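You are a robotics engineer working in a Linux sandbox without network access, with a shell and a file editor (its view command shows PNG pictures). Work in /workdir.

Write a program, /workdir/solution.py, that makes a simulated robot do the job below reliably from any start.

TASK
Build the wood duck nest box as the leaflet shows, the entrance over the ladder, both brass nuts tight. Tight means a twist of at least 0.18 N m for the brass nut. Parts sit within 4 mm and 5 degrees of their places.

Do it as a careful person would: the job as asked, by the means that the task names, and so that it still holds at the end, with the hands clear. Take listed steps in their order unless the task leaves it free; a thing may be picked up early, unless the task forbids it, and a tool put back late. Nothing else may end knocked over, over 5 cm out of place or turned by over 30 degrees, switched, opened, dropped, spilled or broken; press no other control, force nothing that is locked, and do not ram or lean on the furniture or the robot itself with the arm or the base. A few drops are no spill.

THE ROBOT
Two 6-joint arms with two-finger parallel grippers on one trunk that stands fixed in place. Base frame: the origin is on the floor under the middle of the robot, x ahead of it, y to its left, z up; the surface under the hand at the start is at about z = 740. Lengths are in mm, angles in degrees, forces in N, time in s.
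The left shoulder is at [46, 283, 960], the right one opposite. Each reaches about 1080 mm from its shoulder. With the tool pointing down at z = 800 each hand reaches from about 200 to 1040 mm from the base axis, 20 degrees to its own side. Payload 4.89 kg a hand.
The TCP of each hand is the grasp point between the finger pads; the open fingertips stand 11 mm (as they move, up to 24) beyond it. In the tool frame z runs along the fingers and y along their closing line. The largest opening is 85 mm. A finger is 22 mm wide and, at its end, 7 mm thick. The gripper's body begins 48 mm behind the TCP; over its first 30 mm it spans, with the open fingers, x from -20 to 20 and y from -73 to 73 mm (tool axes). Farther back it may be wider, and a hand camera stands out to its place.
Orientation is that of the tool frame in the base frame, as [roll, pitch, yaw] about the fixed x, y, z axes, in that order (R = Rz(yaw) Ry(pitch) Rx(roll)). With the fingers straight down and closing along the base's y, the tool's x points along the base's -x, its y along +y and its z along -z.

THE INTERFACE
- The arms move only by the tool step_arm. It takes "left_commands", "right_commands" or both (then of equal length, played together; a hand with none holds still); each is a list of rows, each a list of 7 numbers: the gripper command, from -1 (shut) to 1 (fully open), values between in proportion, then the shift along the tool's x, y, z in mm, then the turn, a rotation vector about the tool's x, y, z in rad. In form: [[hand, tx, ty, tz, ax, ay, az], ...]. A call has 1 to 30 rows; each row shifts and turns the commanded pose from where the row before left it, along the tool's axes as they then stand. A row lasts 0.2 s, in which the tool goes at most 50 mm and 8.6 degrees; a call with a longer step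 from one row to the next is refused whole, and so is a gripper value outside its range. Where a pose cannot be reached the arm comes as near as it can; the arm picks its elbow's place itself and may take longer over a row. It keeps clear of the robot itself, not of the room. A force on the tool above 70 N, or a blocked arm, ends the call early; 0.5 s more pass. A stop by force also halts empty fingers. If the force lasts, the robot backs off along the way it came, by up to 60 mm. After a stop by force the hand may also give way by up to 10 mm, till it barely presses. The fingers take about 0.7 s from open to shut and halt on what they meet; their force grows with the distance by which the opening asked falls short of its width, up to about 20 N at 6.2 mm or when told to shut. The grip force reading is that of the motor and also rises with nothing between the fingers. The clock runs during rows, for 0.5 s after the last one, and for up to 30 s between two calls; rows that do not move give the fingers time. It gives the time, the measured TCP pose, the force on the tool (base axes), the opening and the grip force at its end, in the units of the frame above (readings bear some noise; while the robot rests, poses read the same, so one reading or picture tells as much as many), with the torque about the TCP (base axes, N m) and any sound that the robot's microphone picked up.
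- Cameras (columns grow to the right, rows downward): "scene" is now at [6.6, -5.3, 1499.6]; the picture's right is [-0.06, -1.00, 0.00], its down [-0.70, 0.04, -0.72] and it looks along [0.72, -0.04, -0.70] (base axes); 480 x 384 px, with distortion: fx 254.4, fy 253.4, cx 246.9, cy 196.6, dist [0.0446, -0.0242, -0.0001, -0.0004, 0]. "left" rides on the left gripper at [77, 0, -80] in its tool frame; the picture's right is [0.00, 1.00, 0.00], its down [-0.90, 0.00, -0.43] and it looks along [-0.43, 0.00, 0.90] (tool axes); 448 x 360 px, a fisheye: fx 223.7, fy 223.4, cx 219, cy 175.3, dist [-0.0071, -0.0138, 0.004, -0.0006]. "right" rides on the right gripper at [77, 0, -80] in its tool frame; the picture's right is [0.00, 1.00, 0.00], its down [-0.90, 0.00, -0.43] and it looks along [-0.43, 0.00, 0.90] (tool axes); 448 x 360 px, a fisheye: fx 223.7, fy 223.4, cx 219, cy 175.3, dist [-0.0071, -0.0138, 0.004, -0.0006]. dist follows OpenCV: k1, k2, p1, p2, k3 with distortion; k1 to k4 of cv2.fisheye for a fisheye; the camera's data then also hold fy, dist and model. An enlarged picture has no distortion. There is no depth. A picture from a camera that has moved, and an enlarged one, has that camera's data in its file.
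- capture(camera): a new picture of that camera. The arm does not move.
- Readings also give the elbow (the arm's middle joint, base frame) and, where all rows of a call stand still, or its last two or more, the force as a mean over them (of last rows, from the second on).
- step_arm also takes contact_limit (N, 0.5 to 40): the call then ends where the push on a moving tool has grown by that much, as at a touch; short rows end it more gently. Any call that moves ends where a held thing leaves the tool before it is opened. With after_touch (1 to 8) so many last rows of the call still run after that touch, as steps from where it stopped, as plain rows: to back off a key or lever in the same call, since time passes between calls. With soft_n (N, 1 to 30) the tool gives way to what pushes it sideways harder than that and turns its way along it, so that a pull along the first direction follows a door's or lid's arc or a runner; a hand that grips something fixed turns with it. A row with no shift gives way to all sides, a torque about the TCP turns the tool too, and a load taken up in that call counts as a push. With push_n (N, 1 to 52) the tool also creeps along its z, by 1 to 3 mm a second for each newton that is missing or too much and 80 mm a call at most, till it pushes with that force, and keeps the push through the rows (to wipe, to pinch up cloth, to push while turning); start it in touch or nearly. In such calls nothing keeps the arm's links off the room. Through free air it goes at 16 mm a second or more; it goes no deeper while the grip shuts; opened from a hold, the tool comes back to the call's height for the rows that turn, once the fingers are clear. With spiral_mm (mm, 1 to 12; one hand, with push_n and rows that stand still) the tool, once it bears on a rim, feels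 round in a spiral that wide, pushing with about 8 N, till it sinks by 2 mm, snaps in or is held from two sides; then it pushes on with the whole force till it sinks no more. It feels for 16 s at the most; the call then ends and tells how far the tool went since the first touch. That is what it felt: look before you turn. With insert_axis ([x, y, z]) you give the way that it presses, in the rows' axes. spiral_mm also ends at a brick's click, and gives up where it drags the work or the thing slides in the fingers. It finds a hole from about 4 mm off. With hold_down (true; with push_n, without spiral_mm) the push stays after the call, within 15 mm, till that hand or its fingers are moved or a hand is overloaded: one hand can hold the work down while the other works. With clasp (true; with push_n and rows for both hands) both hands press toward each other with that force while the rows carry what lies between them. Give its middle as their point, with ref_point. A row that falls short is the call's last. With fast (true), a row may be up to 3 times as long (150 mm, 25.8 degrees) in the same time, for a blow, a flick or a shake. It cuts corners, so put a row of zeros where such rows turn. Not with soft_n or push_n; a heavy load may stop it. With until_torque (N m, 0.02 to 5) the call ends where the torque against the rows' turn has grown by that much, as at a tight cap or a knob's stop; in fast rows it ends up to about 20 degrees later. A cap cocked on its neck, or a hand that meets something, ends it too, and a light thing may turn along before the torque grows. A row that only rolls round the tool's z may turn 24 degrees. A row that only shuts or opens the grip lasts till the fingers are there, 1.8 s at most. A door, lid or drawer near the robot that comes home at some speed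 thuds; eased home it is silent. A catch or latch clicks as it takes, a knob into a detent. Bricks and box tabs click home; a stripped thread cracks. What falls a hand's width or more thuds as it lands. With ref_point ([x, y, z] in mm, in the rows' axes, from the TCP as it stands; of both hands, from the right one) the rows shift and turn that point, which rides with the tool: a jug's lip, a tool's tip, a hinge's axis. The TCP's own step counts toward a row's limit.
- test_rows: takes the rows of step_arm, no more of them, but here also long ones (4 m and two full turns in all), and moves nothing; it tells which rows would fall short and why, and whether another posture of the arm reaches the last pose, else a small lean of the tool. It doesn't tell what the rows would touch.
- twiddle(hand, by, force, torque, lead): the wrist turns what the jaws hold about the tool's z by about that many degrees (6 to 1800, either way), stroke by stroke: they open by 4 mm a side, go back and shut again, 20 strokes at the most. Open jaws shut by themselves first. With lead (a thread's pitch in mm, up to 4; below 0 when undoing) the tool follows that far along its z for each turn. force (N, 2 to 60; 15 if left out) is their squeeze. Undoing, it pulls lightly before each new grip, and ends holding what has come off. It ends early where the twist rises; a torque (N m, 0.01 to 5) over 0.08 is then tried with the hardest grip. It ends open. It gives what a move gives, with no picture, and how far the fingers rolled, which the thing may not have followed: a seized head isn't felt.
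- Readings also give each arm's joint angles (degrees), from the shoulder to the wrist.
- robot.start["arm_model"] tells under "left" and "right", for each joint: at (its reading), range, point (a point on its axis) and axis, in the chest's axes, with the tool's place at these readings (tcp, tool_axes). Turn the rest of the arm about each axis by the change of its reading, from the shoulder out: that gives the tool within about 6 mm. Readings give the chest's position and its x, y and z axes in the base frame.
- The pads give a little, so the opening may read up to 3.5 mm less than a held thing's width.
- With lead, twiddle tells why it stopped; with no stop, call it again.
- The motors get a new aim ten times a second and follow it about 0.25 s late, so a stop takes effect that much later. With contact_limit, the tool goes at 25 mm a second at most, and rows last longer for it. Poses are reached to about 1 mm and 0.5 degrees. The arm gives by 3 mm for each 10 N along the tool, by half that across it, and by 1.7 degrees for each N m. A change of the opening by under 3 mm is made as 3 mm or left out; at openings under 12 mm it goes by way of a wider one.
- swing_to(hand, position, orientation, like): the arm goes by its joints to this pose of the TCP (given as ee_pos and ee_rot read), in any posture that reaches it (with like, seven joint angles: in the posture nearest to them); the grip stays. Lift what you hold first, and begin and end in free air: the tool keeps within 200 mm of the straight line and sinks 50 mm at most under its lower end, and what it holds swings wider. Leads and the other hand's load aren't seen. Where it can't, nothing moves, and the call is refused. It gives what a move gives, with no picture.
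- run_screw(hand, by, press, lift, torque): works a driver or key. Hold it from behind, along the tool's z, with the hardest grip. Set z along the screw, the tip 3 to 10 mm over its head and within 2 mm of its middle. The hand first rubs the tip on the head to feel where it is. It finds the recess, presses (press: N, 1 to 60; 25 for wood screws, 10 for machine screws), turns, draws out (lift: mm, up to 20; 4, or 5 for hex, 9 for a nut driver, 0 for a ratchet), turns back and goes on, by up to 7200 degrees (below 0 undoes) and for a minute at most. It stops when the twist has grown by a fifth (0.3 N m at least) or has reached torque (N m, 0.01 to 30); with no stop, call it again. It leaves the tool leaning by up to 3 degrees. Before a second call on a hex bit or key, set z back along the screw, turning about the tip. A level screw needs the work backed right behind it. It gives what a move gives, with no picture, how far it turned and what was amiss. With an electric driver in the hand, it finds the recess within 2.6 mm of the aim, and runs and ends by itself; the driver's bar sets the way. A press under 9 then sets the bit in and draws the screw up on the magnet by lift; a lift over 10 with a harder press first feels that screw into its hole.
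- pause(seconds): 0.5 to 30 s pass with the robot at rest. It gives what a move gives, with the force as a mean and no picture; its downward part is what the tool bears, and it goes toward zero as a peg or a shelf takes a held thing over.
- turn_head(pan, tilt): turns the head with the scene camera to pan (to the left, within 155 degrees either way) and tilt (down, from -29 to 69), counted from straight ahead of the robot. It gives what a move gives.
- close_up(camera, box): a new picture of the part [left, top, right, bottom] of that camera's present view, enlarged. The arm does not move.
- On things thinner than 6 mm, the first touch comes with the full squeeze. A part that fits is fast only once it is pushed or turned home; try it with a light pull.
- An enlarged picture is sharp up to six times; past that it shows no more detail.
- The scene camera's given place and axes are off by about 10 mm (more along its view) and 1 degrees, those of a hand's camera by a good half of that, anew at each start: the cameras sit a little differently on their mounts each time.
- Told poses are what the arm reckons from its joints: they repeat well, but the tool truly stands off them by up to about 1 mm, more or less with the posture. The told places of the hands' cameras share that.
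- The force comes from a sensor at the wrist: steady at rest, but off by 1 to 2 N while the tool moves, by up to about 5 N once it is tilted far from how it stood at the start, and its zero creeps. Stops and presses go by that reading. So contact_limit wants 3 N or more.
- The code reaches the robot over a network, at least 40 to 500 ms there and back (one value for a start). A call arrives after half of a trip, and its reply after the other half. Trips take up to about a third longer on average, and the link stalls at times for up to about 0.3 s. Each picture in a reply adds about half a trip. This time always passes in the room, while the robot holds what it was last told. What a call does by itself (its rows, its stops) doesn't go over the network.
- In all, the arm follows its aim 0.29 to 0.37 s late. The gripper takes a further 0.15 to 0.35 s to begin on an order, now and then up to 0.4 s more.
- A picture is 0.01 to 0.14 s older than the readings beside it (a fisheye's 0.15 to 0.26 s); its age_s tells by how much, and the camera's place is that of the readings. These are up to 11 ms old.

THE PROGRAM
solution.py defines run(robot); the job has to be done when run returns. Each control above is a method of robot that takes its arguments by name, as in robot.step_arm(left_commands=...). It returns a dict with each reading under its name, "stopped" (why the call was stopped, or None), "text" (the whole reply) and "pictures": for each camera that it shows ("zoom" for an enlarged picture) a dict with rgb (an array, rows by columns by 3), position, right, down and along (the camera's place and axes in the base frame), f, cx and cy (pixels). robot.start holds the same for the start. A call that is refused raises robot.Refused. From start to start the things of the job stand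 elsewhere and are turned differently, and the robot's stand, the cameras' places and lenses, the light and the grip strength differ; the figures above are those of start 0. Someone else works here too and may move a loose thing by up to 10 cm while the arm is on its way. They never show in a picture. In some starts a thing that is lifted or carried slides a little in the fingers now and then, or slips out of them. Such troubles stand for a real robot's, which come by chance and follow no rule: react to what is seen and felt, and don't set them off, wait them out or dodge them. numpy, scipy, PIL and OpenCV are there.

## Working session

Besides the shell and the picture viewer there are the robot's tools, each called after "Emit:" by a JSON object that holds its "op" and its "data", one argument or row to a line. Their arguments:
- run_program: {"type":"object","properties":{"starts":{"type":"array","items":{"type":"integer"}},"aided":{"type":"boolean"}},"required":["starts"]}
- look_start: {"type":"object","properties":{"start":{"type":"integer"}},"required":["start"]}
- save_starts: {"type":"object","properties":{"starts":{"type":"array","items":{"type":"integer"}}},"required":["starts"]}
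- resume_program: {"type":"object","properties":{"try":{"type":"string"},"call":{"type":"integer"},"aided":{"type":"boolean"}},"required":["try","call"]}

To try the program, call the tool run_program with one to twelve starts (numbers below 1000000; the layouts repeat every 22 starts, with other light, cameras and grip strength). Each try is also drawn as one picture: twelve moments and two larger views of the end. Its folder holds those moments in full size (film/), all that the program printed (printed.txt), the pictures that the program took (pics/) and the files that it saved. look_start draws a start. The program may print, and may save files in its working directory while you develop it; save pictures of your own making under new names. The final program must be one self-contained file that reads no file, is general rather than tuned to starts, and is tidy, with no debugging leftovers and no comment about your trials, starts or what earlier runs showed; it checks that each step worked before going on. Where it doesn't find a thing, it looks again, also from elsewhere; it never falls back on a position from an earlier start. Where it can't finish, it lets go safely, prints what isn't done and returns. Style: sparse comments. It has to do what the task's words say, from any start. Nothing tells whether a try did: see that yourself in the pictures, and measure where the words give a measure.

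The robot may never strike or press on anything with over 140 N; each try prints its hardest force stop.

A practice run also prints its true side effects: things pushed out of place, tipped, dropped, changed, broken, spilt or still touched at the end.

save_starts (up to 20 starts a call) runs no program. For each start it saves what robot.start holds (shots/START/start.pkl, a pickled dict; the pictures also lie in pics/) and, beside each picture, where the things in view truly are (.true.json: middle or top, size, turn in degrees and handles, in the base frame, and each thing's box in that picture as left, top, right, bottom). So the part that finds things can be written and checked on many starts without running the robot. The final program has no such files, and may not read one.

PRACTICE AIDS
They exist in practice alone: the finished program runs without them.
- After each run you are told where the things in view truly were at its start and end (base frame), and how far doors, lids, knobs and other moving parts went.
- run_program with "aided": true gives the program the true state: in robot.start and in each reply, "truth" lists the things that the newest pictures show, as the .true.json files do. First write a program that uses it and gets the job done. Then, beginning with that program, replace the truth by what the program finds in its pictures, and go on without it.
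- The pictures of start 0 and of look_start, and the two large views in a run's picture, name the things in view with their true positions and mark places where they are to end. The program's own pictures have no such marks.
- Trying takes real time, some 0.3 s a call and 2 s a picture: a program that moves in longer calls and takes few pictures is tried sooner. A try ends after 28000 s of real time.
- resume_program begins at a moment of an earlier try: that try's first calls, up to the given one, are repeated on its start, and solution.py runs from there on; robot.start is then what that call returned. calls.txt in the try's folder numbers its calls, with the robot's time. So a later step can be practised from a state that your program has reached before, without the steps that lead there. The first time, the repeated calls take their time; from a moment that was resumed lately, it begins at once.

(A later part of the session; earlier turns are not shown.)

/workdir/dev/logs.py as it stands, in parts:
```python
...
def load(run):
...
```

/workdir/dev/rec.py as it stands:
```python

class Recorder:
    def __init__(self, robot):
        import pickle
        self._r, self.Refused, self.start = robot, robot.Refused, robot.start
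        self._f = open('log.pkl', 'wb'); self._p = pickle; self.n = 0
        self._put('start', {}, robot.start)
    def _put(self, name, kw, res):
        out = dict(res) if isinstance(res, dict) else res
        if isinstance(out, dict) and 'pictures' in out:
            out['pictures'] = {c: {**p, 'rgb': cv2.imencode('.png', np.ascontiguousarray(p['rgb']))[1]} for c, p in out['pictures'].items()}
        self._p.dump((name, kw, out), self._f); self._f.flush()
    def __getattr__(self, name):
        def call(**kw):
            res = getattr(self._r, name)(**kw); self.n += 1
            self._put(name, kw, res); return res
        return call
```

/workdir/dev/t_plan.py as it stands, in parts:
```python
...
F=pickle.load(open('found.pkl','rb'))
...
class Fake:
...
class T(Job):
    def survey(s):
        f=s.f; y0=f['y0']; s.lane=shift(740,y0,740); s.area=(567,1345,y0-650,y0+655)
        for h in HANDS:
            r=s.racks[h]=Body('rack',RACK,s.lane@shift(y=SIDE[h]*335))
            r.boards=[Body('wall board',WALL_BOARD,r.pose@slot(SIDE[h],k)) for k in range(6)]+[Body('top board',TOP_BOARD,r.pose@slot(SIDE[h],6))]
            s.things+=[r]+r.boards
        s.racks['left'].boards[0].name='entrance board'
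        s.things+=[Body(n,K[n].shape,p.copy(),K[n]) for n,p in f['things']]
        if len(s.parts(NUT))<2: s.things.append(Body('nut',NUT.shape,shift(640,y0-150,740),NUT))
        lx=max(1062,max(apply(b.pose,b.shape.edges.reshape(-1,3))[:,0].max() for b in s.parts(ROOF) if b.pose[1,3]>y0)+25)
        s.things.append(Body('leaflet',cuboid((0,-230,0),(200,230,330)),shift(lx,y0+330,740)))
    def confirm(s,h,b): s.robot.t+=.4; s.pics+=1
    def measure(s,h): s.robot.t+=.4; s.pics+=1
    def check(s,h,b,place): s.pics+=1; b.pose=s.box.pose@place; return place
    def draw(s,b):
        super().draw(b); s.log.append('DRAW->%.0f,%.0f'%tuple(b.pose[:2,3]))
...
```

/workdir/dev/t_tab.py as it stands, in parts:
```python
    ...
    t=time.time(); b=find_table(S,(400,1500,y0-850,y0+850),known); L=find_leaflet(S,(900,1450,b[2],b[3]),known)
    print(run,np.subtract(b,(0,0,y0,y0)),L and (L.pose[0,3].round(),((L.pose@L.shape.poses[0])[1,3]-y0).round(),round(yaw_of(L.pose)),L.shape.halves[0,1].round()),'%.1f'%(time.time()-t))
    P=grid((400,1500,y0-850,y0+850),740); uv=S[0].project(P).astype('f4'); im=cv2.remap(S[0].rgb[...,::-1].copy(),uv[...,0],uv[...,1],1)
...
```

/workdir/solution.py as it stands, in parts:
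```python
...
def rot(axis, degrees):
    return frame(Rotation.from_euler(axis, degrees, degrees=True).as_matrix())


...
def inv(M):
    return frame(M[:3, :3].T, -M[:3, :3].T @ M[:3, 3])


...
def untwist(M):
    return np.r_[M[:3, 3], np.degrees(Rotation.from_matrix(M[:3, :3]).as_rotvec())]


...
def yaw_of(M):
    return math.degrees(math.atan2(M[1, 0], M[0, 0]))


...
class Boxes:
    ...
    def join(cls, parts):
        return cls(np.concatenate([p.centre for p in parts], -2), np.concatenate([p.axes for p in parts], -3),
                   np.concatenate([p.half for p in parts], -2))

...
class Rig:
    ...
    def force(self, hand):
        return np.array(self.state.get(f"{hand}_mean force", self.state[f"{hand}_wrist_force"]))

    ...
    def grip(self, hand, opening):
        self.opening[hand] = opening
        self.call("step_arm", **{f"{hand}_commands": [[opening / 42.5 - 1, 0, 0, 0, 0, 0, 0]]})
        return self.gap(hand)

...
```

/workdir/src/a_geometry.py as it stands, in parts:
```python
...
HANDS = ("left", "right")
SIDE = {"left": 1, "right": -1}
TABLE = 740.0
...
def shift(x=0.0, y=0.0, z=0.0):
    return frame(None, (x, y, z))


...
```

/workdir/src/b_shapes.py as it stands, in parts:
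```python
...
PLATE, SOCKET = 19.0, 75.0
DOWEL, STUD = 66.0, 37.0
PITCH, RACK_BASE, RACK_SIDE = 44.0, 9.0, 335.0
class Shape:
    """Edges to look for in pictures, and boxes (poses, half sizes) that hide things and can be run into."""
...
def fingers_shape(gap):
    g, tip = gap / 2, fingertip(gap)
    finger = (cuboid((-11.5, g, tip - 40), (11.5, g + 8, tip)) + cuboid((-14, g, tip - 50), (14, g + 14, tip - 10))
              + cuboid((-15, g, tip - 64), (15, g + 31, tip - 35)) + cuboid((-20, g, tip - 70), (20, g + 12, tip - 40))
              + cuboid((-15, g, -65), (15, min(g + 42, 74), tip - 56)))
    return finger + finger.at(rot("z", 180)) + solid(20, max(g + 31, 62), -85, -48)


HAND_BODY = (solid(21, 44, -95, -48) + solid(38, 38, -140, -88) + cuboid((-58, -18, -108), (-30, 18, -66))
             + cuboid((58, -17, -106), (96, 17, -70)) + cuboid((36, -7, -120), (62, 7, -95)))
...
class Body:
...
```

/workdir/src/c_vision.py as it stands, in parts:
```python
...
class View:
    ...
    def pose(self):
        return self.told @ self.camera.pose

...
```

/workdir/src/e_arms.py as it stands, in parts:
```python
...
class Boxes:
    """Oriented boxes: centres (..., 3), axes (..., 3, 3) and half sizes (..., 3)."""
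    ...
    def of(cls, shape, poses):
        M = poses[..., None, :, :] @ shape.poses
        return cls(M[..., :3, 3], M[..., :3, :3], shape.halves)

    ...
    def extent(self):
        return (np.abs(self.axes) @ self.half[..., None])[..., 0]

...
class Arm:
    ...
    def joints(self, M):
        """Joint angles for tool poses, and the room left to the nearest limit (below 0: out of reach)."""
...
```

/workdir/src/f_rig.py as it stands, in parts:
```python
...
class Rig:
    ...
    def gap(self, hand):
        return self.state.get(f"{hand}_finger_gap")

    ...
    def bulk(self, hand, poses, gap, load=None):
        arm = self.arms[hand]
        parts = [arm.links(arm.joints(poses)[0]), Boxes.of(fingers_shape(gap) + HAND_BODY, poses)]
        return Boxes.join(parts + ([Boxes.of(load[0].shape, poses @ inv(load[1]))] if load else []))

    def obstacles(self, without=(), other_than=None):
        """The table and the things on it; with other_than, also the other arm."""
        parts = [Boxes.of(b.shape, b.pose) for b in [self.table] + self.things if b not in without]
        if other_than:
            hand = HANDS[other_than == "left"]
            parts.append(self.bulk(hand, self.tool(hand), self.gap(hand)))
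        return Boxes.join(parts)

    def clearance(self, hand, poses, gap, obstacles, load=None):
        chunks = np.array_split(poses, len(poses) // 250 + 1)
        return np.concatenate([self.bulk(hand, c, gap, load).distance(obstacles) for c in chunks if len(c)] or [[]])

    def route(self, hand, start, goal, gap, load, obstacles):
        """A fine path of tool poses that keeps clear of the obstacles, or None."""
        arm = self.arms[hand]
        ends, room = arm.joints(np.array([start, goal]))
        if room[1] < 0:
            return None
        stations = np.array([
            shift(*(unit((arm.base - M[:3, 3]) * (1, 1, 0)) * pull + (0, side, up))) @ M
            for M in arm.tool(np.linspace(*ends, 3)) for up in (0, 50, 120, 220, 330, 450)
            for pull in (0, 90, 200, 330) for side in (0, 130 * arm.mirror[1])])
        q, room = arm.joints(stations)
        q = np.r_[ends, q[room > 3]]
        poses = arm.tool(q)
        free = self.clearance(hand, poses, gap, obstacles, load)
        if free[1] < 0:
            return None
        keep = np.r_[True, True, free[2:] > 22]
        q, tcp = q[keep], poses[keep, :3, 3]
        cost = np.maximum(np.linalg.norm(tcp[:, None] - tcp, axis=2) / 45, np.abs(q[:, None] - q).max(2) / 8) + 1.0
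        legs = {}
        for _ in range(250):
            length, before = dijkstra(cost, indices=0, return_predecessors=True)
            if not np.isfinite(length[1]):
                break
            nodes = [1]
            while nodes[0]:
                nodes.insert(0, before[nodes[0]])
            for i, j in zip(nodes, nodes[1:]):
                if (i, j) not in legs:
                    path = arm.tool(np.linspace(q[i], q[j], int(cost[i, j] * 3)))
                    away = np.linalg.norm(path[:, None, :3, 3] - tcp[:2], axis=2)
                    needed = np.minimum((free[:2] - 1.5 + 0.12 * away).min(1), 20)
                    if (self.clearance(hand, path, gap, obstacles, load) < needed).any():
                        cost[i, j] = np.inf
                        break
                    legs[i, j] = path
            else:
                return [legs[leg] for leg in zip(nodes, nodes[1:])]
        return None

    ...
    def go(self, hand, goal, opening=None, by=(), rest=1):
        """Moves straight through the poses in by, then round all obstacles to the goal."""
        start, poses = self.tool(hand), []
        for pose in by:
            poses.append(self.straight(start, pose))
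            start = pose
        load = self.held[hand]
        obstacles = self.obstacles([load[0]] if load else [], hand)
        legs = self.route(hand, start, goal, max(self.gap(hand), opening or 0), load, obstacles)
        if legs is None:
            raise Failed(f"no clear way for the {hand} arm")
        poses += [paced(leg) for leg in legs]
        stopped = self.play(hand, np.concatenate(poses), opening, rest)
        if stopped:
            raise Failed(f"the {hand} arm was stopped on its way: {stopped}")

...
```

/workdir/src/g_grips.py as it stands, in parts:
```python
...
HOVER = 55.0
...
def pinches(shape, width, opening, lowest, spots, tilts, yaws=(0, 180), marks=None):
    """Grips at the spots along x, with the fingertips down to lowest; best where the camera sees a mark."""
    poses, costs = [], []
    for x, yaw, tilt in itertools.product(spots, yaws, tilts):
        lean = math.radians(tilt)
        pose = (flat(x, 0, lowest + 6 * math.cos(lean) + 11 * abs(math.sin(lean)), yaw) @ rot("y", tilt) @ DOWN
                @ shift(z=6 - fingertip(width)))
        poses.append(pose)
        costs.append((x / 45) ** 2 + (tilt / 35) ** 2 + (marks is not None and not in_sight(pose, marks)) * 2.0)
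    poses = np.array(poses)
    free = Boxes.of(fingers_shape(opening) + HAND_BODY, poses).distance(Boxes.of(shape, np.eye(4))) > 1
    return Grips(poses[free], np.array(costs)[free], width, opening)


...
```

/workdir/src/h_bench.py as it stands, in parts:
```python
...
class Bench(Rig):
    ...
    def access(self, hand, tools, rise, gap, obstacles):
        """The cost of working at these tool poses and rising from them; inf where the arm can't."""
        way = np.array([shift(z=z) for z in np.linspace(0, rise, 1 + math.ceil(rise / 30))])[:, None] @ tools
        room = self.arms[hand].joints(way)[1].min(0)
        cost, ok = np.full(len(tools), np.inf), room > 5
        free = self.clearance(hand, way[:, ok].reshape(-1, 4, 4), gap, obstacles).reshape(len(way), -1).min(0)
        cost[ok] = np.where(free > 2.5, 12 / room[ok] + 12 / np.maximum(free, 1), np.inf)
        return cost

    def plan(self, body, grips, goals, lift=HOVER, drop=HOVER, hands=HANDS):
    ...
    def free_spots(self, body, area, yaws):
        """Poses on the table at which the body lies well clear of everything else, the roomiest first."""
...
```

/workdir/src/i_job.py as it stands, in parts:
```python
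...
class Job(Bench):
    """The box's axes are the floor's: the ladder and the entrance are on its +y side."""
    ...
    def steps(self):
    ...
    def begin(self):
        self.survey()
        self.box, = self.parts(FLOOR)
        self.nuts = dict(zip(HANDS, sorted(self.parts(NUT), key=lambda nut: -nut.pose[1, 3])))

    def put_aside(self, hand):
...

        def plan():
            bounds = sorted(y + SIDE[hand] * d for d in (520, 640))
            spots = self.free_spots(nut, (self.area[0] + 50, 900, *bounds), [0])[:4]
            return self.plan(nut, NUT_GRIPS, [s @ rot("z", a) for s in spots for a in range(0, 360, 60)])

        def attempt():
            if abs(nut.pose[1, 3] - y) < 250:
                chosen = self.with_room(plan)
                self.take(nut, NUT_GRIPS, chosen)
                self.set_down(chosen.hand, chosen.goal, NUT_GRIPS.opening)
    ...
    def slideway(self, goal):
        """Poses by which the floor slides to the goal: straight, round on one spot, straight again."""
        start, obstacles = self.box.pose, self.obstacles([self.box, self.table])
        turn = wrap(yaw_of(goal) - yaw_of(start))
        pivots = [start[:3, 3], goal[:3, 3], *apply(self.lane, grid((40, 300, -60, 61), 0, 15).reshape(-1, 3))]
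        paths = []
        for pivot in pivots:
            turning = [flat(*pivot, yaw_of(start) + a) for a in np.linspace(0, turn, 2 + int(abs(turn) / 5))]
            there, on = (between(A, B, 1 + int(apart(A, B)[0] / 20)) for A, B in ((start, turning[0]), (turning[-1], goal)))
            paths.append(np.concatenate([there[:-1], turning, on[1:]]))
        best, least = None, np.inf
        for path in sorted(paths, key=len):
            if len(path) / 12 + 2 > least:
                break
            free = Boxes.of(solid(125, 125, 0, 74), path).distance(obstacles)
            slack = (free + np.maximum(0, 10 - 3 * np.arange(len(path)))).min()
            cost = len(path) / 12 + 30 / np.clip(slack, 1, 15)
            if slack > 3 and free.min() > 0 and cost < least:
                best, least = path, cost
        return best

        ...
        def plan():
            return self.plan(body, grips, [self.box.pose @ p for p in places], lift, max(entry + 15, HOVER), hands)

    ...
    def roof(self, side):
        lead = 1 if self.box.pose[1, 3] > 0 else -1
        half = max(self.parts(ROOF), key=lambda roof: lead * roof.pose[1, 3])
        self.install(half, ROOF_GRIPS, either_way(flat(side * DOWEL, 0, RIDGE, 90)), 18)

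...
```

View /workdir/dev/v/a.png

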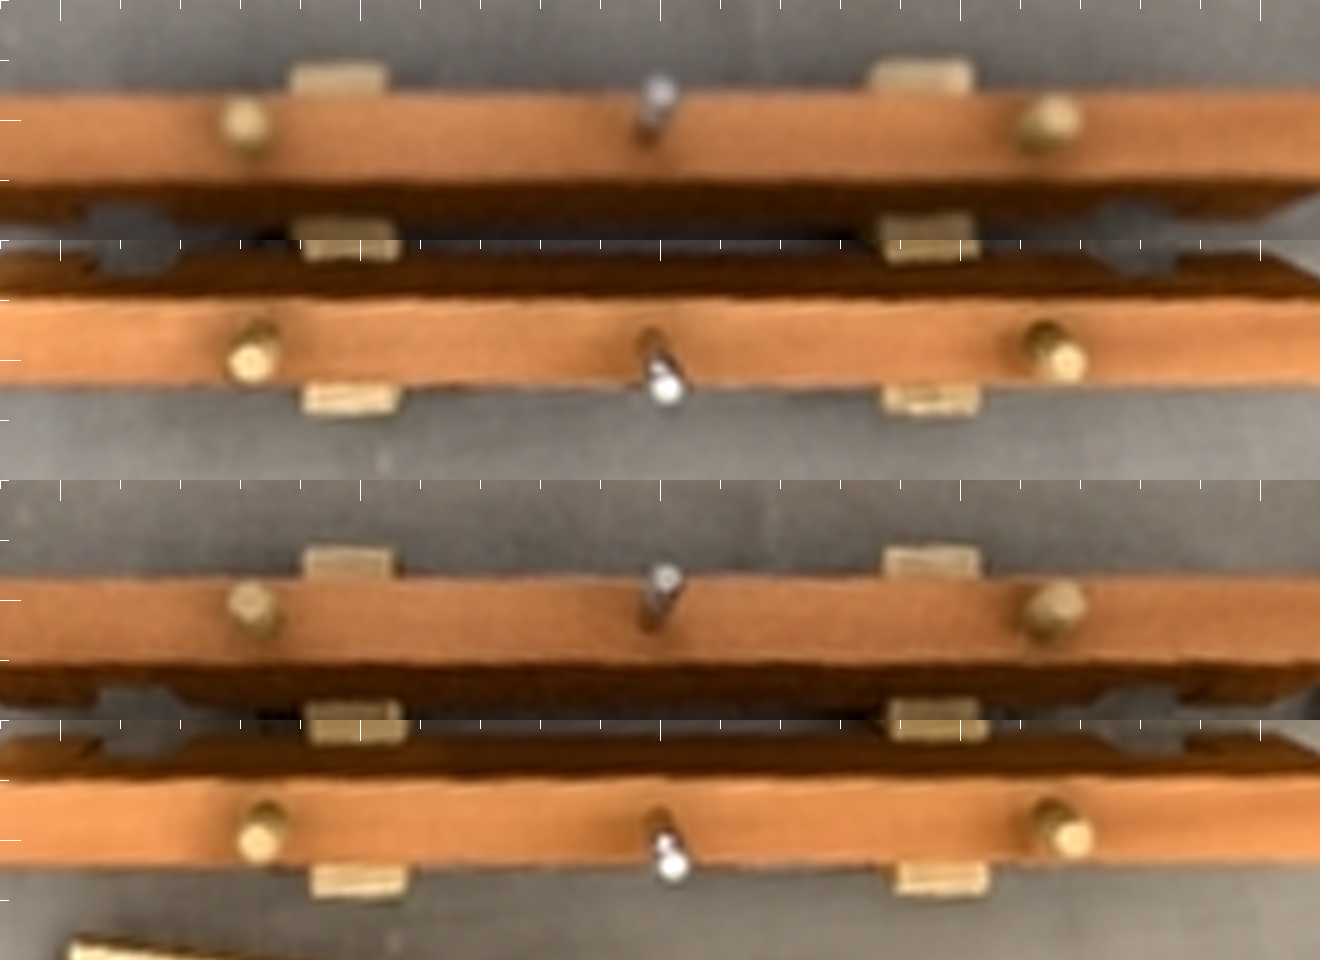

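```bash
cd /workdir; python - <<'E'
def sub(p,*prs):
    s=open(p).read()
    for a,b in prs:
        assert a in s,(p,a); s=s.replace(a,b)
    open(p,'w').write(s)
open('dev/sub.py','w').write('''def sub(p,*prs):
    p='/workdir/src/'+p if '/' not in p else p
    s=open(p).read()
    for a,b in prs:
        assert s.count(a)==1,(p,a,s.count(a)); s=s.replace(a,b)
    open(p,'w').write(s)
''')
sub('src/b_shapes.py',("DOWEL, STUD = 66.0","DOWEL, STUD = 68.0"))
sub('src/f_rig.py',("Boxes.of(fingers_shape(gap) + HAND_BODY, poses)]","Boxes.of(HAND_BODY + fingers_shape(gap), poses)]"))
sub('src/g_grips.py',("(x / 45) ** 2 + (tilt / 35) ** 2 + ","(x / 45) ** 2 + "))
sub('src/h_bench.py',('''        free = self.clearance(hand, way[:, ok].reshape(-1, 4, 4), gap, obstacles).reshape(len(way), -1).min(0)
        cost[ok] = np.where(free > 2.5, 12 / room[ok] + 12 / np.maximum(free, 1), np.inf)
        return cost
''','''        if ok.any():
            free = self.clearance(hand, way[:, ok].reshape(-1, 4, 4), gap, obstacles).reshape(len(way), -1).min(0)
            bulk = self.bulk(hand, tools[ok], gap)
            height = (bulk.centre - bulk.extent())[:, :-len(fingers_shape(gap).poses), 2].min(1) - TABLE
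            free = np.minimum(free, height - 5)
            cost[ok] = np.where(free > 2.5, 12 / room[ok] + 12 / np.maximum(free, 1), np.inf)
        return cost + 2.5 * (1 + tools[:, 2, 2])
'''))
sub('src/i_job.py',("RIDGE, 90)), 18)","RIDGE, 90)), 18, HOVER, (10 * side, 0))"))
E
cd dev; OMP_NUM_THREADS=1 python t_plan.py -v 0 5;  OMP_NUM_THREADS=1 python t_plan.py
```

```text
006_start0 y0 0 FAILED bringing the floor within reach: no clear way for the left arm sim 76 s, 28 calls, 7 pics, cpu 2, low 43.1 []
    nut:l x2 t10 r58/56 c11/40->637,560,60 | nut:r x0 t20 r51/48 c3/40->637,-580,120 | lad:l x8 t30 r44/43 c14/37 | flo:r x-98 t0 r58/58 c29/40->682,0,0
007_start5 y0 50 OK sim 628 s, 234 calls, 70 pics, cpu 5, low 8.0 []
    nut:l x-0 t20 r51/45 c15/40->637,560,180 | nut:r x-2 t25 r45/40 c13/38->857,-600,180 | lad:r x10 t40 r30/21 c34/26 | flo:l x98 t30 r32/6 c40/39->915,15,30 | flo:l x-98 t15 r56/56 c40/40->682,-20,0 | wal:l x-73 t21 r48/54 c4/17 | wal:r x-11 t0 r70/70 c7/40 | wal:r x-11 t0 r70/70 c7/40 | wal:l x-11 t0 r70/40 c7/40 | wal:l x-55 t0 r65/70 c7/16 | wal:r x-11 t0 r70/66 c7/40 | wal:r x-11 t0 r70/64 c7/40 | wal:l x-13 t7 r66/30 c6/40 | ent:l x-11 t0 r70/56 c36/40 | wal:r x-11 t0 r70/49 c7/40 | wal:r x-11 t0 r70/44 c12/40 | wal:l x-31 t28 r49/23 c14/40 | top:l x-8 t7 r67/52 c30/36 | top:r x-8 t7 r66/45 c30/36 | roo:l x19 t28 r25/17 c40/15 | DRAW->959,-258 | roo:r x14 t14 r24/40 c40/16 | bat:r x-4 t21 r61/24 c16/5 | nut:r x0 t0 r56/4 c40/4 | nut:l x0 t0 r58/25 c40/4
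006_start0 y0 0 FAILED bringing the floor within reach: no clear way for the left arm sim 76 s, 28 calls, 7 pics, cpu 2, low 43.1 []
    nut:l x2 t10 r58/56 c11/40->637,560,60 | nut:r x0 t20 r51/48 c3/40->637,-580,120 | lad:l x8 t30 r44/43 c14/37 | flo:r x-98 t0 r58/58 c29/40->682,0,0
006_start2 y0 100 FAILED bringing the floor within reach: no clear way for the left arm sim 53 s, 19 calls, 5 pics, cpu 1, low 34.9 []
    nut:r x2 t25 r47/37 c12/40->617,-600,0 | lad:l x10 t40 r38/51 c14/40 | flo:l x-98 t15 r53/56 c28/40->682,-36,0
006_start4 y0 150 FAILED the ladder: no grip is within reach sim 0 s, 0 calls, 0 pics, cpu 6, low 99.0 []
    
007_start1 y0 0 FAILED bringing the floor within reach: no clear way for the right arm sim 71 s, 27 calls, 7 pics, cpu 2, low 29.8 []
    nut:l x-0 t5 r45/58 c15/36->637,560,0 | nut:r x0 t0 r32/57 c10/29->617,-600,0 | lad:r x9 t35 r36/48 c31/31 | flo:r x-98 t15 r43/52 c40/40->682,0,0
007_start5 y0 50 OK sim 628 s, 234 calls, 70 pics, cpu 5, low 8.0 []
    nut:l x-0 t20 r51/45 c15/40->637,560,180 | nut:r x-2 t25 r45/40 c13/38->857,-600,180 | lad:r x10 t40 r30/21 c34/26 | flo:l x98 t30 r32/6 c40/39->915,15,30 | flo:l x-98 t15 r56/56 c40/40->682,-20,0 | roo:l x19 t28 r25/17 c40/15 | DRAW->959,-258 | roo:r x14 t14 r24/40 c40/16 | bat:r x-4 t21 r61/24 c16/5 | nut:r x0 t0 r56/4 c40/4 | nut:l x0 t0 r58/25 c40/4
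007_start7 y0 0 FAILED the ladder: no grip is within reach sim 0 s, 0 calls, 0 pics, cpu 6, low 99.0 []
    
007_start9 y0 50 FAILED bringing the floor within reach: no clear way for the left arm sim 79 s, 30 calls, 7 pics, cpu 2, low 36.9 []
    nut:l x-2 t25 r45/45 c20/40->637,560,-120 | nut:r x2 t25 r43/47 c12/19->617,-600,180 | lad:l x10 t40 r41/39 c20/40 | flo:r x-98 t15 r43/51 c27/40->682,-20,0
007_start10 y0 0 FAILED the ladder: no clear way for the right arm sim 39 s, 15 calls, 3 pics, cpu 1, low 28.5 []
    nut:l x-0 t20 r51/40 c22/40->897,540,180 | nut:r x-4 t25 r45/45 c11/40->637,-580,120
007_start12 y0 100 FAILED bringing the floor within reach: no clear way for the left arm sim 78 s, 29 calls, 7 pics, cpu 2, low 36.1 []
    nut:r x0 t10 r59/57 c17/40->637,-580,180 | nut:l x-0 t15 r55/44 c20/40->637,560,180 | lad:l x10 t40 r36/63 c15/40 | flo:l x-98 t15 r54/56 c40/40->682,-36,0
007_start13 y0 50 FAILED bringing the floor within reach: no clear way for the left arm sim 80 s, 30 calls, 7 pics, cpu 2, low 32.9 []
    nut:l x1 t15 r55/56 c22/40->637,560,180 | nut:r x0 t15 r56/51 c16/40->617,-600,180 | lad:l x25 t40 r33/68 c9/40 | flo:l x-98 t15 r43/56 c39/40->682,-20,0
007_start14 y0 0 FAILED a roof half: no clear way for the left arm sim 485 s, 184 calls, 54 pics, cpu 4, low 14.8 []
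    nut:l x-3 t10 r57/44 c28/40->897,540,-120 | nut:r x0 t15 r56/47 c20/28->617,-600,180 | flo:r x-98 t30 r42/40 c40/20->940,-30,0 | lad:l x10 t40 r34/20 c36/40 | flo:r x-98 t15 r48/56 c40/40->682,0,0 | roo:l x19 t28 r20/9 c40/15
007_start15 y0 0 OK sim 617 s, 229 calls, 68 pics, cpu 5, low 3.6 []
    nut:l x0 t5 r55/58 c13/36->637,560,180 | nut:r x-2 t25 r45/33 c14/18->857,-600,180 | lad:l x-5 t40 r38/26 c27/39 | flo:r x98 t30 r20/3 c40/40->900,0,-24 | flo:l x-98 t0 r49/58 c40/40->682,0,-0 | roo:l x11 t35 r34/25 c40/15 | roo:r x-17 t21 r34/50 c40/16 | bat:r x-14 t14 r63/23 c14/5 | nut:r x0 t0 r55/15 c40/4 | nut:l x0 t0 r56/15 c40/4
007_start16 y0 150 FAILED bringing the floor within reach: the floor can't be slid into place sim 74 s, 28 calls, 7 pics, cpu 2, low 35.0 []
    nut:l x2 t5 r61/68 c28/34->637,560,60 | nut:r x-0 t5 r56/52 c24/31->617,-600,0 | lad:l x9 t35 r36/52 c40/40
007_start17 y0 50 OK sim 589 s, 219 calls, 66 pics, cpu 4, low 4.1 []
    nut:l x2 t10 r63/65 c23/38->637,560,120 | nut:r x0 t5 r56/51 c11/35->617,-600,120 | lad:r x9 t35 r36/17 c14/40 | flo:l x-98 t0 r62/60 c40/40->682,-20,0 | roo:l x9 t28 r21/15 c38/15 | roo:r x41 t35 r8/36 c11/15 | bat:r x-14 t14 r61/12 c26/5 | nut:r x0 t0 r52/4 c40/4 | nut:l x0 t0 r58/25 c40/4
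007_start18 y0 -50 FAILED the ladder: no clear way for the left arm sim 2 s, 1 calls, 0 pics, cpu 0, low 55.8 []
    nut:l x7 t25 r28/49 c7/40->637,560,60
```

```bash
cd /workdir/dev; python - <<'E'
from sub import sub
sub('f_rig.py',('''            for pull in (0, 90, 200, 330) for side in (0, 130 * arm.mirror[1])])
''','''            for pull in (0, 90, 200, 330) for side in (0, 130 * arm.mirror[1])]
            + [M @ shift(z=-back) for M in (start, goal) for back in (50, 100, 180)])
'''))
s=open('t_plan.py').read()
s=s.replace("    def draw(s,b):",'''    def route(s,hand,start,goal,gap,load,ob):
        r=super().route(hand,start,goal,gap,load,ob)
        if r is None:
            P=np.array([start,goal]); print('  NOROUTE',hand,P[:,:3,3].round(),P[:,:3,2].round(2).tolist(),s.arms[hand].joints(P),s.clearance(hand,P,gap,ob,load),load and load[0].name,
              {b.name:s.clearance(hand,P,gap,Boxes.of(b.shape,b.pose),load).round() for b in s.things if s.clearance(hand,P,gap,Boxes.of(b.shape,b.pose),load).min()<20})
        return r
    def draw(s,b):''')
open('t_plan.py','w').write(s)
E
OMP_NUM_THREADS=1 python t_plan.py
```

```text
  NOROUTE left [[ 713.   -7.  917.]
 [ 480.  620. 1130.]] [[0.87, 0.0, -0.5], [0.0, 0.0, -1.0]] (array([[ 31.35,  44.94,  96.39, 197.25, 116.86,  17.  ],
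       [-42.2 ,  -6.25,  97.78,  91.53,  90.  , -42.2 ]]), array([43.14, 66.22])) [ 8. 40.] None {'floor': array([ 8., 40.])}
006_start0 y0 0 FAILED bringing the floor within reach: no clear way for the left arm sim 75 s, 28 calls, 7 pics, cpu 2, low 43.1 []
    nut:l x2 t10 r58/56 c11/40->637,560,60 | nut:r x0 t20 r51/48 c3/40->637,-580,120 | lad:l x8 t30 r44/43 c14/37 | flo:r x-98 t0 r58/58 c29/40->682,0,0
  NOROUTE left [[744.  88. 919.]
 [836.  -4. 862.]] [[0.76, 0.04, -0.64], [0.26, 0.01, -0.97]] (array([[ 21.62,  38.11, 100.38, 185.73, 108.78,  16.58],
       [ 21.64,  56.05,  52.5 , 122.22,  96.25,  24.12]]), array([51.22, 50.5 ])) [ 8.  19.9] None {'floor': array([ 8., 20.])}
006_start2 y0 100 FAILED bringing the floor within reach: no clear way for the left arm sim 53 s, 19 calls, 5 pics, cpu 1, low 34.9 []
    nut:r x2 t25 r47/37 c12/40->617,-600,0 | lad:l x10 t40 r38/51 c14/40 | flo:l x-98 t15 r53/56 c28/40->682,-36,0
006_start4 y0 150 FAILED the ladder: no grip is within reach sim 0 s, 0 calls, 0 pics, cpu 6, low 99.0 []
    
  NOROUTE right [[810.  41. 918.]
 [901. -53. 862.]] [[0.82, 0.03, -0.57], [0.26, 0.01, -0.97]] (array([[ 28.66,  51.85,  76.79, 180.57, 111.53,  16.04],
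       [ 16.15,  61.  ,  43.02, 118.58,  93.62,  13.64]]), array([48.47, 41.02])) [ 8.  19.9] None {'floor': array([ 8., 20.])}
007_start1 y0 0 FAILED bringing the floor within reach: no clear way for the right arm sim 71 s, 27 calls, 7 pics, cpu 2, low 29.8 []
    nut:l x-0 t5 r45/58 c15/36->637,560,0 | nut:r x0 t0 r32/57 c10/29->617,-600,0 | lad:r x9 t35 r36/48 c31/31 | flo:r x-98 t15 r43/52 c40/40->682,0,0
007_start5 y0 50 OK sim 629 s, 234 calls, 70 pics, cpu 5, low 8.0 []
    nut:l x-0 t20 r51/45 c15/40->637,560,180 | nut:r x-2 t25 r45/40 c13/38->857,-600,180 | lad:r x10 t40 r30/21 c34/26 | flo:l x98 t30 r32/6 c40/39->915,15,30 | flo:l x-98 t15 r56/56 c40/40->682,-20,0 | roo:l x19 t28 r25/17 c40/15 | DRAW->959,-258 | roo:r x14 t14 r24/40 c40/16 | bat:r x-4 t21 r61/24 c16/5 | nut:r x0 t0 r56/4 c40/4 | nut:l x0 t0 r58/25 c40/4
007_start7 y0 0 FAILED the ladder: no grip is within reach sim 0 s, 0 calls, 0 pics, cpu 5, low 99.0 []
    
  NOROUTE left [[ 785.    2.  919.]
 [ 480.  620. 1130.]] [[0.75, 0.18, -0.64], [0.0, 0.0, -1.0]] (array([[ 29.42,  47.66,  79.69, 168.54, 121.32,  30.71],
       [-42.2 ,  -6.25,  97.78,  91.53,  90.  , -42.2 ]]), array([38.68, 66.22])) [ 8. 40.] None {'floor': array([ 8., 40.])}
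007_start9 y0 50 FAILED bringing the floor within reach: no clear way for the left arm sim 79 s, 30 calls, 7 pics, cpu 2, low 36.9 []
    nut:l x-2 t25 r45/45 c20/40->637,560,-120 | nut:r x2 t25 r43/47 c12/19->617,-600,180 | lad:l x10 t40 r41/39 c20/40 | flo:r x-98 t15 r43/51 c27/40->682,-20,0
  NOROUTE left [[710. -33. 904.]
 [792.  65. 863.]] [[0.77, 0.0, -0.64], [0.5, 0.0, -0.87]] (array([[ 32.39,  43.3 ,  92.47, 180.9 , 114.33,  22.3 ],
       [ 19.26,  44.28,  83.44, 156.29,  99.57,  16.97]]), array([45.67, 60.43])) [8.  8.5] None {'floor': array([8., 8.])}
007_start10 y0 0 FAILED bringing the floor within reach: no clear way for the left arm sim 78 s, 29 calls, 7 pics, cpu 2, low 28.5 []
    nut:l x-0 t20 r51/40 c22/40->897,540,180 | nut:r x-4 t25 r45/45 c11/40->637,-580,120 | lad:l x-5 t40 r41/46 c7/39 | flo:l x98 t30 r60/4 c40/40->870,0,14
  NOROUTE left [[788. 133. 919.]
 [842.  14. 862.]] [[0.73, -0.23, -0.64], [0.25, -0.08, -0.97]] (array([[  9.81,  38.03, 101.17, 188.96,  84.2 ,  -4.89],
       [ 18.77,  54.24,  56.37, 125.61,  90.36,   1.34]]), array([62.83, 54.37])) [ 8.  19.9] None {'floor': array([ 8., 20.])}
007_start12 y0 100 FAILED bringing the floor within reach: no clear way for the left arm sim 78 s, 29 calls, 7 pics, cpu 2, low 36.1 []
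    nut:r x0 t10 r59/57 c17/40->637,-580,180 | nut:l x-0 t15 r55/44 c20/40->637,560,180 | lad:l x10 t40 r36/63 c15/40 | flo:l x-98 t15 r54/56 c40/40->682,-36,0
  NOROUTE left [[803.  74. 934.]
 [856. -45. 862.]] [[0.73, -0.24, -0.64], [0.25, -0.08, -0.97]] (array([[ 14.83,  40.3 ,  93.52, 183.78,  87.66,  -1.97],
       [ 22.24,  61.43,  42.28, 118.66,  91.12,   4.2 ]]), array([67.66, 40.28])) [ 8.  19.9] None {'floor': array([ 8., 20.])}
007_start13 y0 50 FAILED bringing the floor within reach: no clear way for the left arm sim 80 s, 30 calls, 7 pics, cpu 2, low 32.9 []
    nut:l x1 t15 r55/56 c22/40->637,560,180 | nut:r x0 t15 r56/51 c16/40->617,-600,180 | lad:l x25 t40 r33/68 c9/40 | flo:l x-98 t15 r43/56 c39/40->682,-20,0
  NOROUTE right [[1024. -295.  836.]
 [ 604.  -27. 1218.]] [[0.36, -0.04, -0.93], [-0.0, 0.36, -0.93]] (array([[  0.01,  70.33,  30.94, 122.18,  92.08,   5.42],
       [ 17.02,  17.01,  63.22,  86.64,  69.96, -71.85]]), array([28.94, 49.96])) [40. 11.] roof half {'floor': array([40., 11.])}
007_start14 y0 0 FAILED a roof half: no clear way for the right arm sim 514 s, 194 calls, 57 pics, cpu 4, low 3.4 []
    nut:l x-3 t10 r57/44 c28/40->897,540,-120 | nut:r x0 t15 r56/47 c20/28->617,-600,180 | flo:r x-98 t30 r42/40 c40/20->940,-30,0 | lad:l x10 t40 r34/20 c36/40 | flo:r x-98 t15 r48/56 c40/40->682,0,0 | roo:l x19 t28 r20/9 c40/15 | roo:r x27 t21 r30/50 c40/16
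  NOROUTE right [[1013. -260.  836.]
 [ 604.  -17. 1218.]] [[0.36, 0.01, -0.93], [-0.0, 0.36, -0.93]] (array([[  1.5 ,  68.43,  34.84, 124.27,  89.77,  -0.59],
       [ 17.91,  17.77,  62.29,  86.8 ,  70.06, -70.9 ]]), array([32.84, 50.06])) [40. 11.] roof half {'floor': array([40., 11.])}
007_start15 y0 0 FAILED a roof half: no clear way for the right arm sim 528 s, 196 calls, 57 pics, cpu 4, low 3.6 []
    nut:l x0 t5 r55/58 c13/36->637,560,180 | nut:r x-2 t25 r45/33 c14/18->857,-600,180 | lad:l x-5 t40 r38/26 c27/39 | flo:r x98 t30 r20/3 c40/40->900,0,-24 | flo:l x-98 t0 r49/58 c40/40->682,0,-0 | roo:l x11 t35 r34/25 c40/15 | roo:r x-17 t21 r34/50 c40/16
007_start16 y0 150 FAILED bringing the floor within reach: the floor can't be slid into place sim 74 s, 28 calls, 7 pics, cpu 2, low 35.0 []
    nut:l x2 t5 r61/68 c28/34->637,560,60 | nut:r x-0 t5 r56/52 c24/31->617,-600,0 | lad:l x9 t35 r36/52 c40/40
007_start17 y0 50 OK sim 589 s, 219 calls, 66 pics, cpu 4, low 4.1 []
    nut:l x2 t10 r63/65 c23/38->637,560,120 | nut:r x0 t5 r56/51 c11/35->617,-600,120 | lad:r x9 t35 r36/17 c14/40 | flo:l x-98 t0 r62/60 c40/40->682,-20,0 | roo:l x9 t28 r21/15 c38/15 | roo:r x41 t35 r8/36 c11/15 | bat:r x-14 t14 r61/12 c26/5 | nut:r x0 t0 r52/4 c40/4 | nut:l x0 t0 r58/25 c40/4
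  NOROUTE left [[ 656.  225. 1080.]
 [ 675. -184.  823.]] [[0.0, -0.0, -1.0], [-0.37, -0.21, -0.91]] (array([[ 5.77, 16.83, 79.73, 96.56, 90.  ,  5.77],
       [29.55, 69.37, 27.08, 83.16, 68.63, 57.03]]), array([70.  , 22.68])) [40.   -3.89] None {'wall board': array([40., -4.])}
007_start18 y0 -50 FAILED the ladder: no clear way for the left arm sim 2 s, 1 calls, 0 pics, cpu 0, low 55.8 []
    nut:l x7 t25 r28/49 c7/40->637,560,60
```

```bash
cd /workdir/dev; python - <<'E'
from sub import sub
sub('f_rig.py',("for _ in range(250):","for _ in range(1200):"),
("(free[:2] - 1.5 + 0.12 * away).min(1), 20)","(free[:2] - 1.5 + 0.15 * np.maximum(away - 45, 0)).min(1), 20)"),
('''                        cost[i, j] = np.inf
''','''                        cost[i, j] = np.inf
                        cost[:, [i, j]] += 0.15
'''),
("max(self.gap(hand), opening or 0)","opening or self.gap(hand)"))
sub('i_job.py',("np.maximum(0, 10 - 3 * np.arange(len(path)))","np.maximum(0, 8 - free[0] - 3 * np.arange(len(path)))"),("slack > 3 and free.min() > 0 and","slack > 4 and"))
s=open('t_tab.py').read()
s=s.replace("    print(run,np","    f['leaflet']=(L.pose,L.shape.poses,L.shape.halves)\n    print(run,np")+"pickle.dump(F,open('found.pkl','wb'))\n"
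open('t_tab.py','w').write(s)
s=open('t_plan.py').read()
a=s.index("        lx=max"); b=s.index("    def confirm")
s=s[:a]+"        s.things.append(Body('leaflet',Shape((),*f['leaflet'][1:]),f['leaflet'][0]))\n"+s[b:]
s=s.replace("shift(640,y0-150,740)","shift(620,y0-160,740)")
open('t_plan.py','w').write(s)
E
python t_tab.py >/dev/null; OMP_NUM_THREADS=1 python t_plan.py | grep -v '^    '; cat > t_dbg.py <<'E'
from t_plan import *
for run in ('006_start4','007_start7'):
    R=Fake(); J=T(R); R.job=J; J.f=F[run]; J.log=[]; J.pics=0; J.begin()
    for h,n in J.nuts.items():
        y=J.lane[1,3]; bounds=sorted(y+SIDE[h]*d for d in (520,640))
        print(h,n.pose[:2,3],[s[:2,3] for s in J.free_spots(n,(617,900,*bounds),[0])[:4]])
        ob=J.obstacles([n,J.table])
        for hh in HANDS:
            P=n.pose@NUT_GRIPS.poses; c=J.access(hh,P,55,42,ob); fr=J.clearance(hh,P,42,ob); print(hh,np.isfinite(c).sum(),c.min(),fr.max(),P[fr.argmax(),:3,:3].round(2).T.tolist())
E
python t_dbg.py
```

```text
006_start0 y0 0 OK sim 598 s, 226 calls, 68 pics, cpu 5, low 8.0 []
006_start2 y0 100 FAILED the right nut: the nut can't be brought to its place sim 590 s, 222 calls, 68 pics, cpu 7, low 9.0 []
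006_start4 y0 150 FAILED the ladder: no grip is within reach sim 26 s, 10 calls, 2 pics, cpu 7, low 38.7 []
007_start1 y0 0 OK sim 569 s, 218 calls, 66 pics, cpu 4, low 7.0 []
007_start5 y0 50 OK sim 620 s, 232 calls, 70 pics, cpu 4, low 8.0 []
007_start7 y0 0 FAILED the ladder: no grip is within reach sim 0 s, 0 calls, 0 pics, cpu 6, low 99.0 []
007_start9 y0 50 OK sim 586 s, 220 calls, 66 pics, cpu 4, low 8.9 []
007_start10 y0 0 OK sim 631 s, 239 calls, 72 pics, cpu 5, low 6.1 []
007_start12 y0 100 FAILED the right nut: the nut can't be brought to its place sim 596 s, 226 calls, 68 pics, cpu 8, low 11.9 []
007_start13 y0 50 OK sim 593 s, 225 calls, 68 pics, cpu 5, low 6.0 []
007_start14 y0 0 OK sim 596 s, 226 calls, 68 pics, cpu 4, low 10.6 []
007_start15 y0 0 OK sim 611 s, 229 calls, 68 pics, cpu 4, low 3.6 []
007_start16 y0 150 FAILED the right nut: the nut can't be brought to its place sim 594 s, 224 calls, 68 pics, cpu 8, low 4.7 []
007_start17 y0 50 OK sim 583 s, 218 calls, 66 pics, cpu 4, low 4.1 []
007_start18 y0 -50 OK sim 616 s, 233 calls, 70 pics, cpu 5, low 5.1 []
left [762.5  307.47] [array([897., 690.]), array([637., 710.]), array([657., 710.]), array([677., 710.])]
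left 2 2.1254013887546956 6.916101576885403 [[-0.0, -0.94, -0.34], [-1.0, 0.0, -0.0], [0.0, 0.34, -0.94]]
right 0 inf 6.916101576885403 [[-0.0, -0.94, -0.34], [-1.0, 0.0, -0.0], [0.0, 0.34, -0.94]]
right [620. -10.] []
left 52 1.2558822312330755 16.87636976266529 [[0.2, -0.74, 0.64], [-0.97, -0.26, 0.0], [0.17, -0.62, -0.77]]
right 56 1.2718952621183148 16.87636976266529 [[0.2, -0.74, 0.64], [-0.97, -0.26, 0.0], [0.17, -0.62, -0.77]]
left [591.69 164.9 ] [array([897., 540.]), array([637., 560.]), array([657., 560.]), array([677., 560.])]
left 105 1.0266869199649582 30.689282451626546 [[-0.41, -0.71, -0.57], [-0.87, 0.5, -0.0], [0.29, 0.5, -0.82]]
right 103 0.9321287740361146 30.689282451626546 [[-0.41, -0.71, -0.57], [-0.87, 0.5, -0.0], [0.29, 0.5, -0.82]]
right [671.86 142.11] []
left 96 0.89480747286357 23.868326666857968 [[-0.0, 0.82, 0.57], [1.0, 0.0, 0.0], [0.0, 0.57, -0.82]]
right 87 0.8898342381645761 23.549765364700015 [[0.0, -0.91, -0.42], [-1.0, -0.0, -0.0], [0.0, 0.42, -0.91]]
```

```bash
cd /workdir/dev; df -h /workdir | tail -1; python - <<'E'
from sub import sub
sub('i_job.py',('''        def plan():
            bounds = sorted(y + SIDE[hand] * d for d in (520, 640))
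            spots = self.free_spots(nut, (self.area[0] + 50, 900, *bounds), [0])[:4]
            return self.plan(nut, NUT_GRIPS, [s @ rot("z", a) for s in spots for a in range(0, 360, 60)])
''','''        def plan():
            for side in (SIDE[hand], -SIDE[hand]):
                bounds = sorted(y + side * d for d in (520, 640))
                spots = self.free_spots(nut, (self.area[0] + 50, 940, *bounds), [0])[:4]
                chosen = self.plan(nut, NUT_GRIPS, [s @ rot("z", a) for s in spots for a in range(0, 360, 60)])
                if chosen:
                    return chosen
            return None
'''))
E
cat > dbg.py <<'E'


# ================= development only
import pickle, io, base64, zlib, traceback, time as _time
class _P(pickle.Pickler):
    def persistent_id(self, o):
        if isinstance(o, Recorder): return 'ROBOT'
        return _NAMES.get(id(o))
class _U(pickle.Unpickler):
    def persistent_load(self, n): return None if n == 'ROBOT' else globals()[n]
def dumps(o):
    global _NAMES
    _NAMES = {id(v): k for k, v in globals().items() if isinstance(v, (Shape, Kind, Grips)) or isinstance(v, type) and v in (Shape, Body, Camera, View, Arm, Job, Plan, Boxes)}
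    f = io.BytesIO(); _P(f).dump(o); return zlib.compress(f.getvalue(), 1)
def loads(b): return _U(io.BytesIO(zlib.decompress(b))).load()
LOG = {'on': False, 'rec': None, 'n0': 0}
def _v(a, n=1): return '[' + ' '.join(f'{x:.{n}f}' for x in a) + ']'
def say(*a): print(f"{LOG['rec'].n + LOG['n0']:4d}", *a, flush=True)
_fit = fit
def fit(views, loose, others=(), reach=6.0):
    if not LOG['on']: return _fit(views, loose, others, reach)
    for v in views: v.__dict__.pop('tones', None)
    with open('fits.pkl', 'ab') as f: pickle.dump((LOG['rec'].n + LOG['n0'], dumps((views, loose, list(others), reach))), f)
    before = {b: b.pose for b in loose}
    out = _fit(views, loose, others, reach)
    say('   fit', ' | '.join(f"{b.name} {_v(untwist(inv(before[b]) @ b.pose))} {out[b][0]:.2f}/{out[b][1]}" for b in out))
    return out
def _wrap(name, after):
    old = getattr(Job, name)
    def new(self, *a, **k):
        r = old(self, *a, **k); after(self, r, *a, **k); return r
    setattr(Job, name, new)
def _call(self, r, name, **k):
    hand = k.get('hand') or ('left' if 'left_commands' in k else 'right')
    opts = {a: b for a, b in k.items() if 'commands' not in a and a != 'insert_axis'}
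    if r or name != 'step_arm' or 'push_n' in k:
        say('  ', name, hand, opts, _v(self.state[hand + '_ee_pos']), 'F', _v(self.force(hand)), 'gap', self.gap(hand), '->', r, '|', self.state['text'].split('\nclock')[0][:260].replace('\n', ' ') if name != 'step_arm' or 'spiral_mm' in k else '')
_wrap('call', _call)
_wrap('take', lambda s, r, b, g, p: say('  took', b.name, p.hand, 'at', _v(b.pose[:3, 3]), f'{yaw_of(b.pose):.0f}', 'grip', _v(p.grip[:3, 3]), _v(p.grip[:3, 2], 2), 'off', _v(untwist(inv(p.grip) @ s.held[p.hand][1])), 'gap', s.gap(p.hand)))
_wrap('seat', lambda s, r, h, place, *a, **k: say('  seat', r, _v(untwist(inv(s.box.pose @ place) @ s.held[h][0].pose)), 'box', _v(s.box.pose[:3, 3]), f'{yaw_of(s.box.pose):.1f}'))
def run(robot):
    robot = LOG['rec'] = Recorder(robot); first = 0
    if CHECKPOINT:
        first, LOG['n0'], job = loads(base64.b64decode(CHECKPOINT)); job.robot = robot; job.state = robot.start
    else:
        job = Job(robot)
    try:
        for k, (name, step) in enumerate(job.steps()):
            if k < first: continue
            LOG['on'] = k > 0
            job.state = {a: b for a, b in job.state.items() if a != 'pictures'}
            open(f'check{k}.bin', 'wb').write(dumps((k, robot.n + LOG['n0'], job)))
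            say(f"== {k} {name}  t={job.state['clock']:.0f} real={_time.time() % 100000:.0f}")
            if k >= LAST: return
            step()
            if k == 0: say(' | '.join(f"{b.name} {_v(b.pose[:2, 3], 0)} {yaw_of(b.pose):.0f}" for b in job.things if 'board' not in b.name), _v(job.area, 0))
    except Failed as e:
        say('FAILED', e)
    except Exception:
        traceback.print_exc(file=__import__('sys').stdout)
E
cat > mk.py <<'E'
"""mk.py LAST [run step] : development solution.py; prints the call to resume at"""
import sys, glob, base64, zlib, pickle, io
last=int(sys.argv[1]); cp=''
if len(sys.argv)>2:
    b=open(f'/workdir/runs/{sys.argv[2]}/check{sys.argv[3]}.bin','rb').read(); cp=base64.b64encode(b).decode()
    print([l.strip() for l in open(f'/workdir/runs/{sys.argv[2]}/printed.txt') if f'== {sys.argv[3]} ' in l])
s=''.join(open(f).read() for f in sorted(glob.glob('/workdir/src/[a-y]_*.py'))+['/workdir/dev/rec.py','/workdir/dev/dbg.py'])
s+=f'LAST={last}\nCHECKPOINT={cp!r}\n'
compile(s,'solution.py','exec'); open('/workdir/solution.py','w').write(s)
E
OMP_NUM_THREADS=1 python t_plan.py 4 7; python mk.py 3
```

```text
/dev/vda        252G  1.7G   80G   3% /
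006_start4 y0 150 FAILED the right nut: the nut can't be brought to its place sim 604 s, 230 calls, 70 pics, cpu 7, low -27.6 []
    nut:l x-0 t20 r50/36 c7/23->917,540,0 | nut:r x-2 t25 r46/60 c15/35->937,-600,60 | lad:l x8 t30 r42/52 c15/40 | flo:l x98 t30 r61/12 c36/40->1020,-45,50 | flo:l x-98 t30 r43/40 c40/40->682,-36,0 | roo:l x-17 t21 r30/20 c26/16 | roo:r x41 t35 r13/38 c40/15 | bat:r x8 t28 r56/16 c23/4 | DRAW->837,-449 | DRAW->737,-449 | DRAW->637,-448 | DRAW->537,-448
007_start7 y0 0 FAILED bringing the floor within reach: the floor can't be slid into place sim 75 s, 28 calls, 7 pics, cpu 2, low 22.6 []
    nut:l x-0 t15 r56/42 c19/40->897,540,180 | nut:l x-5 t25 r47/47 c21/40->637,560,-120 | lad:r x-4 t45 r25/44 c18/40
```

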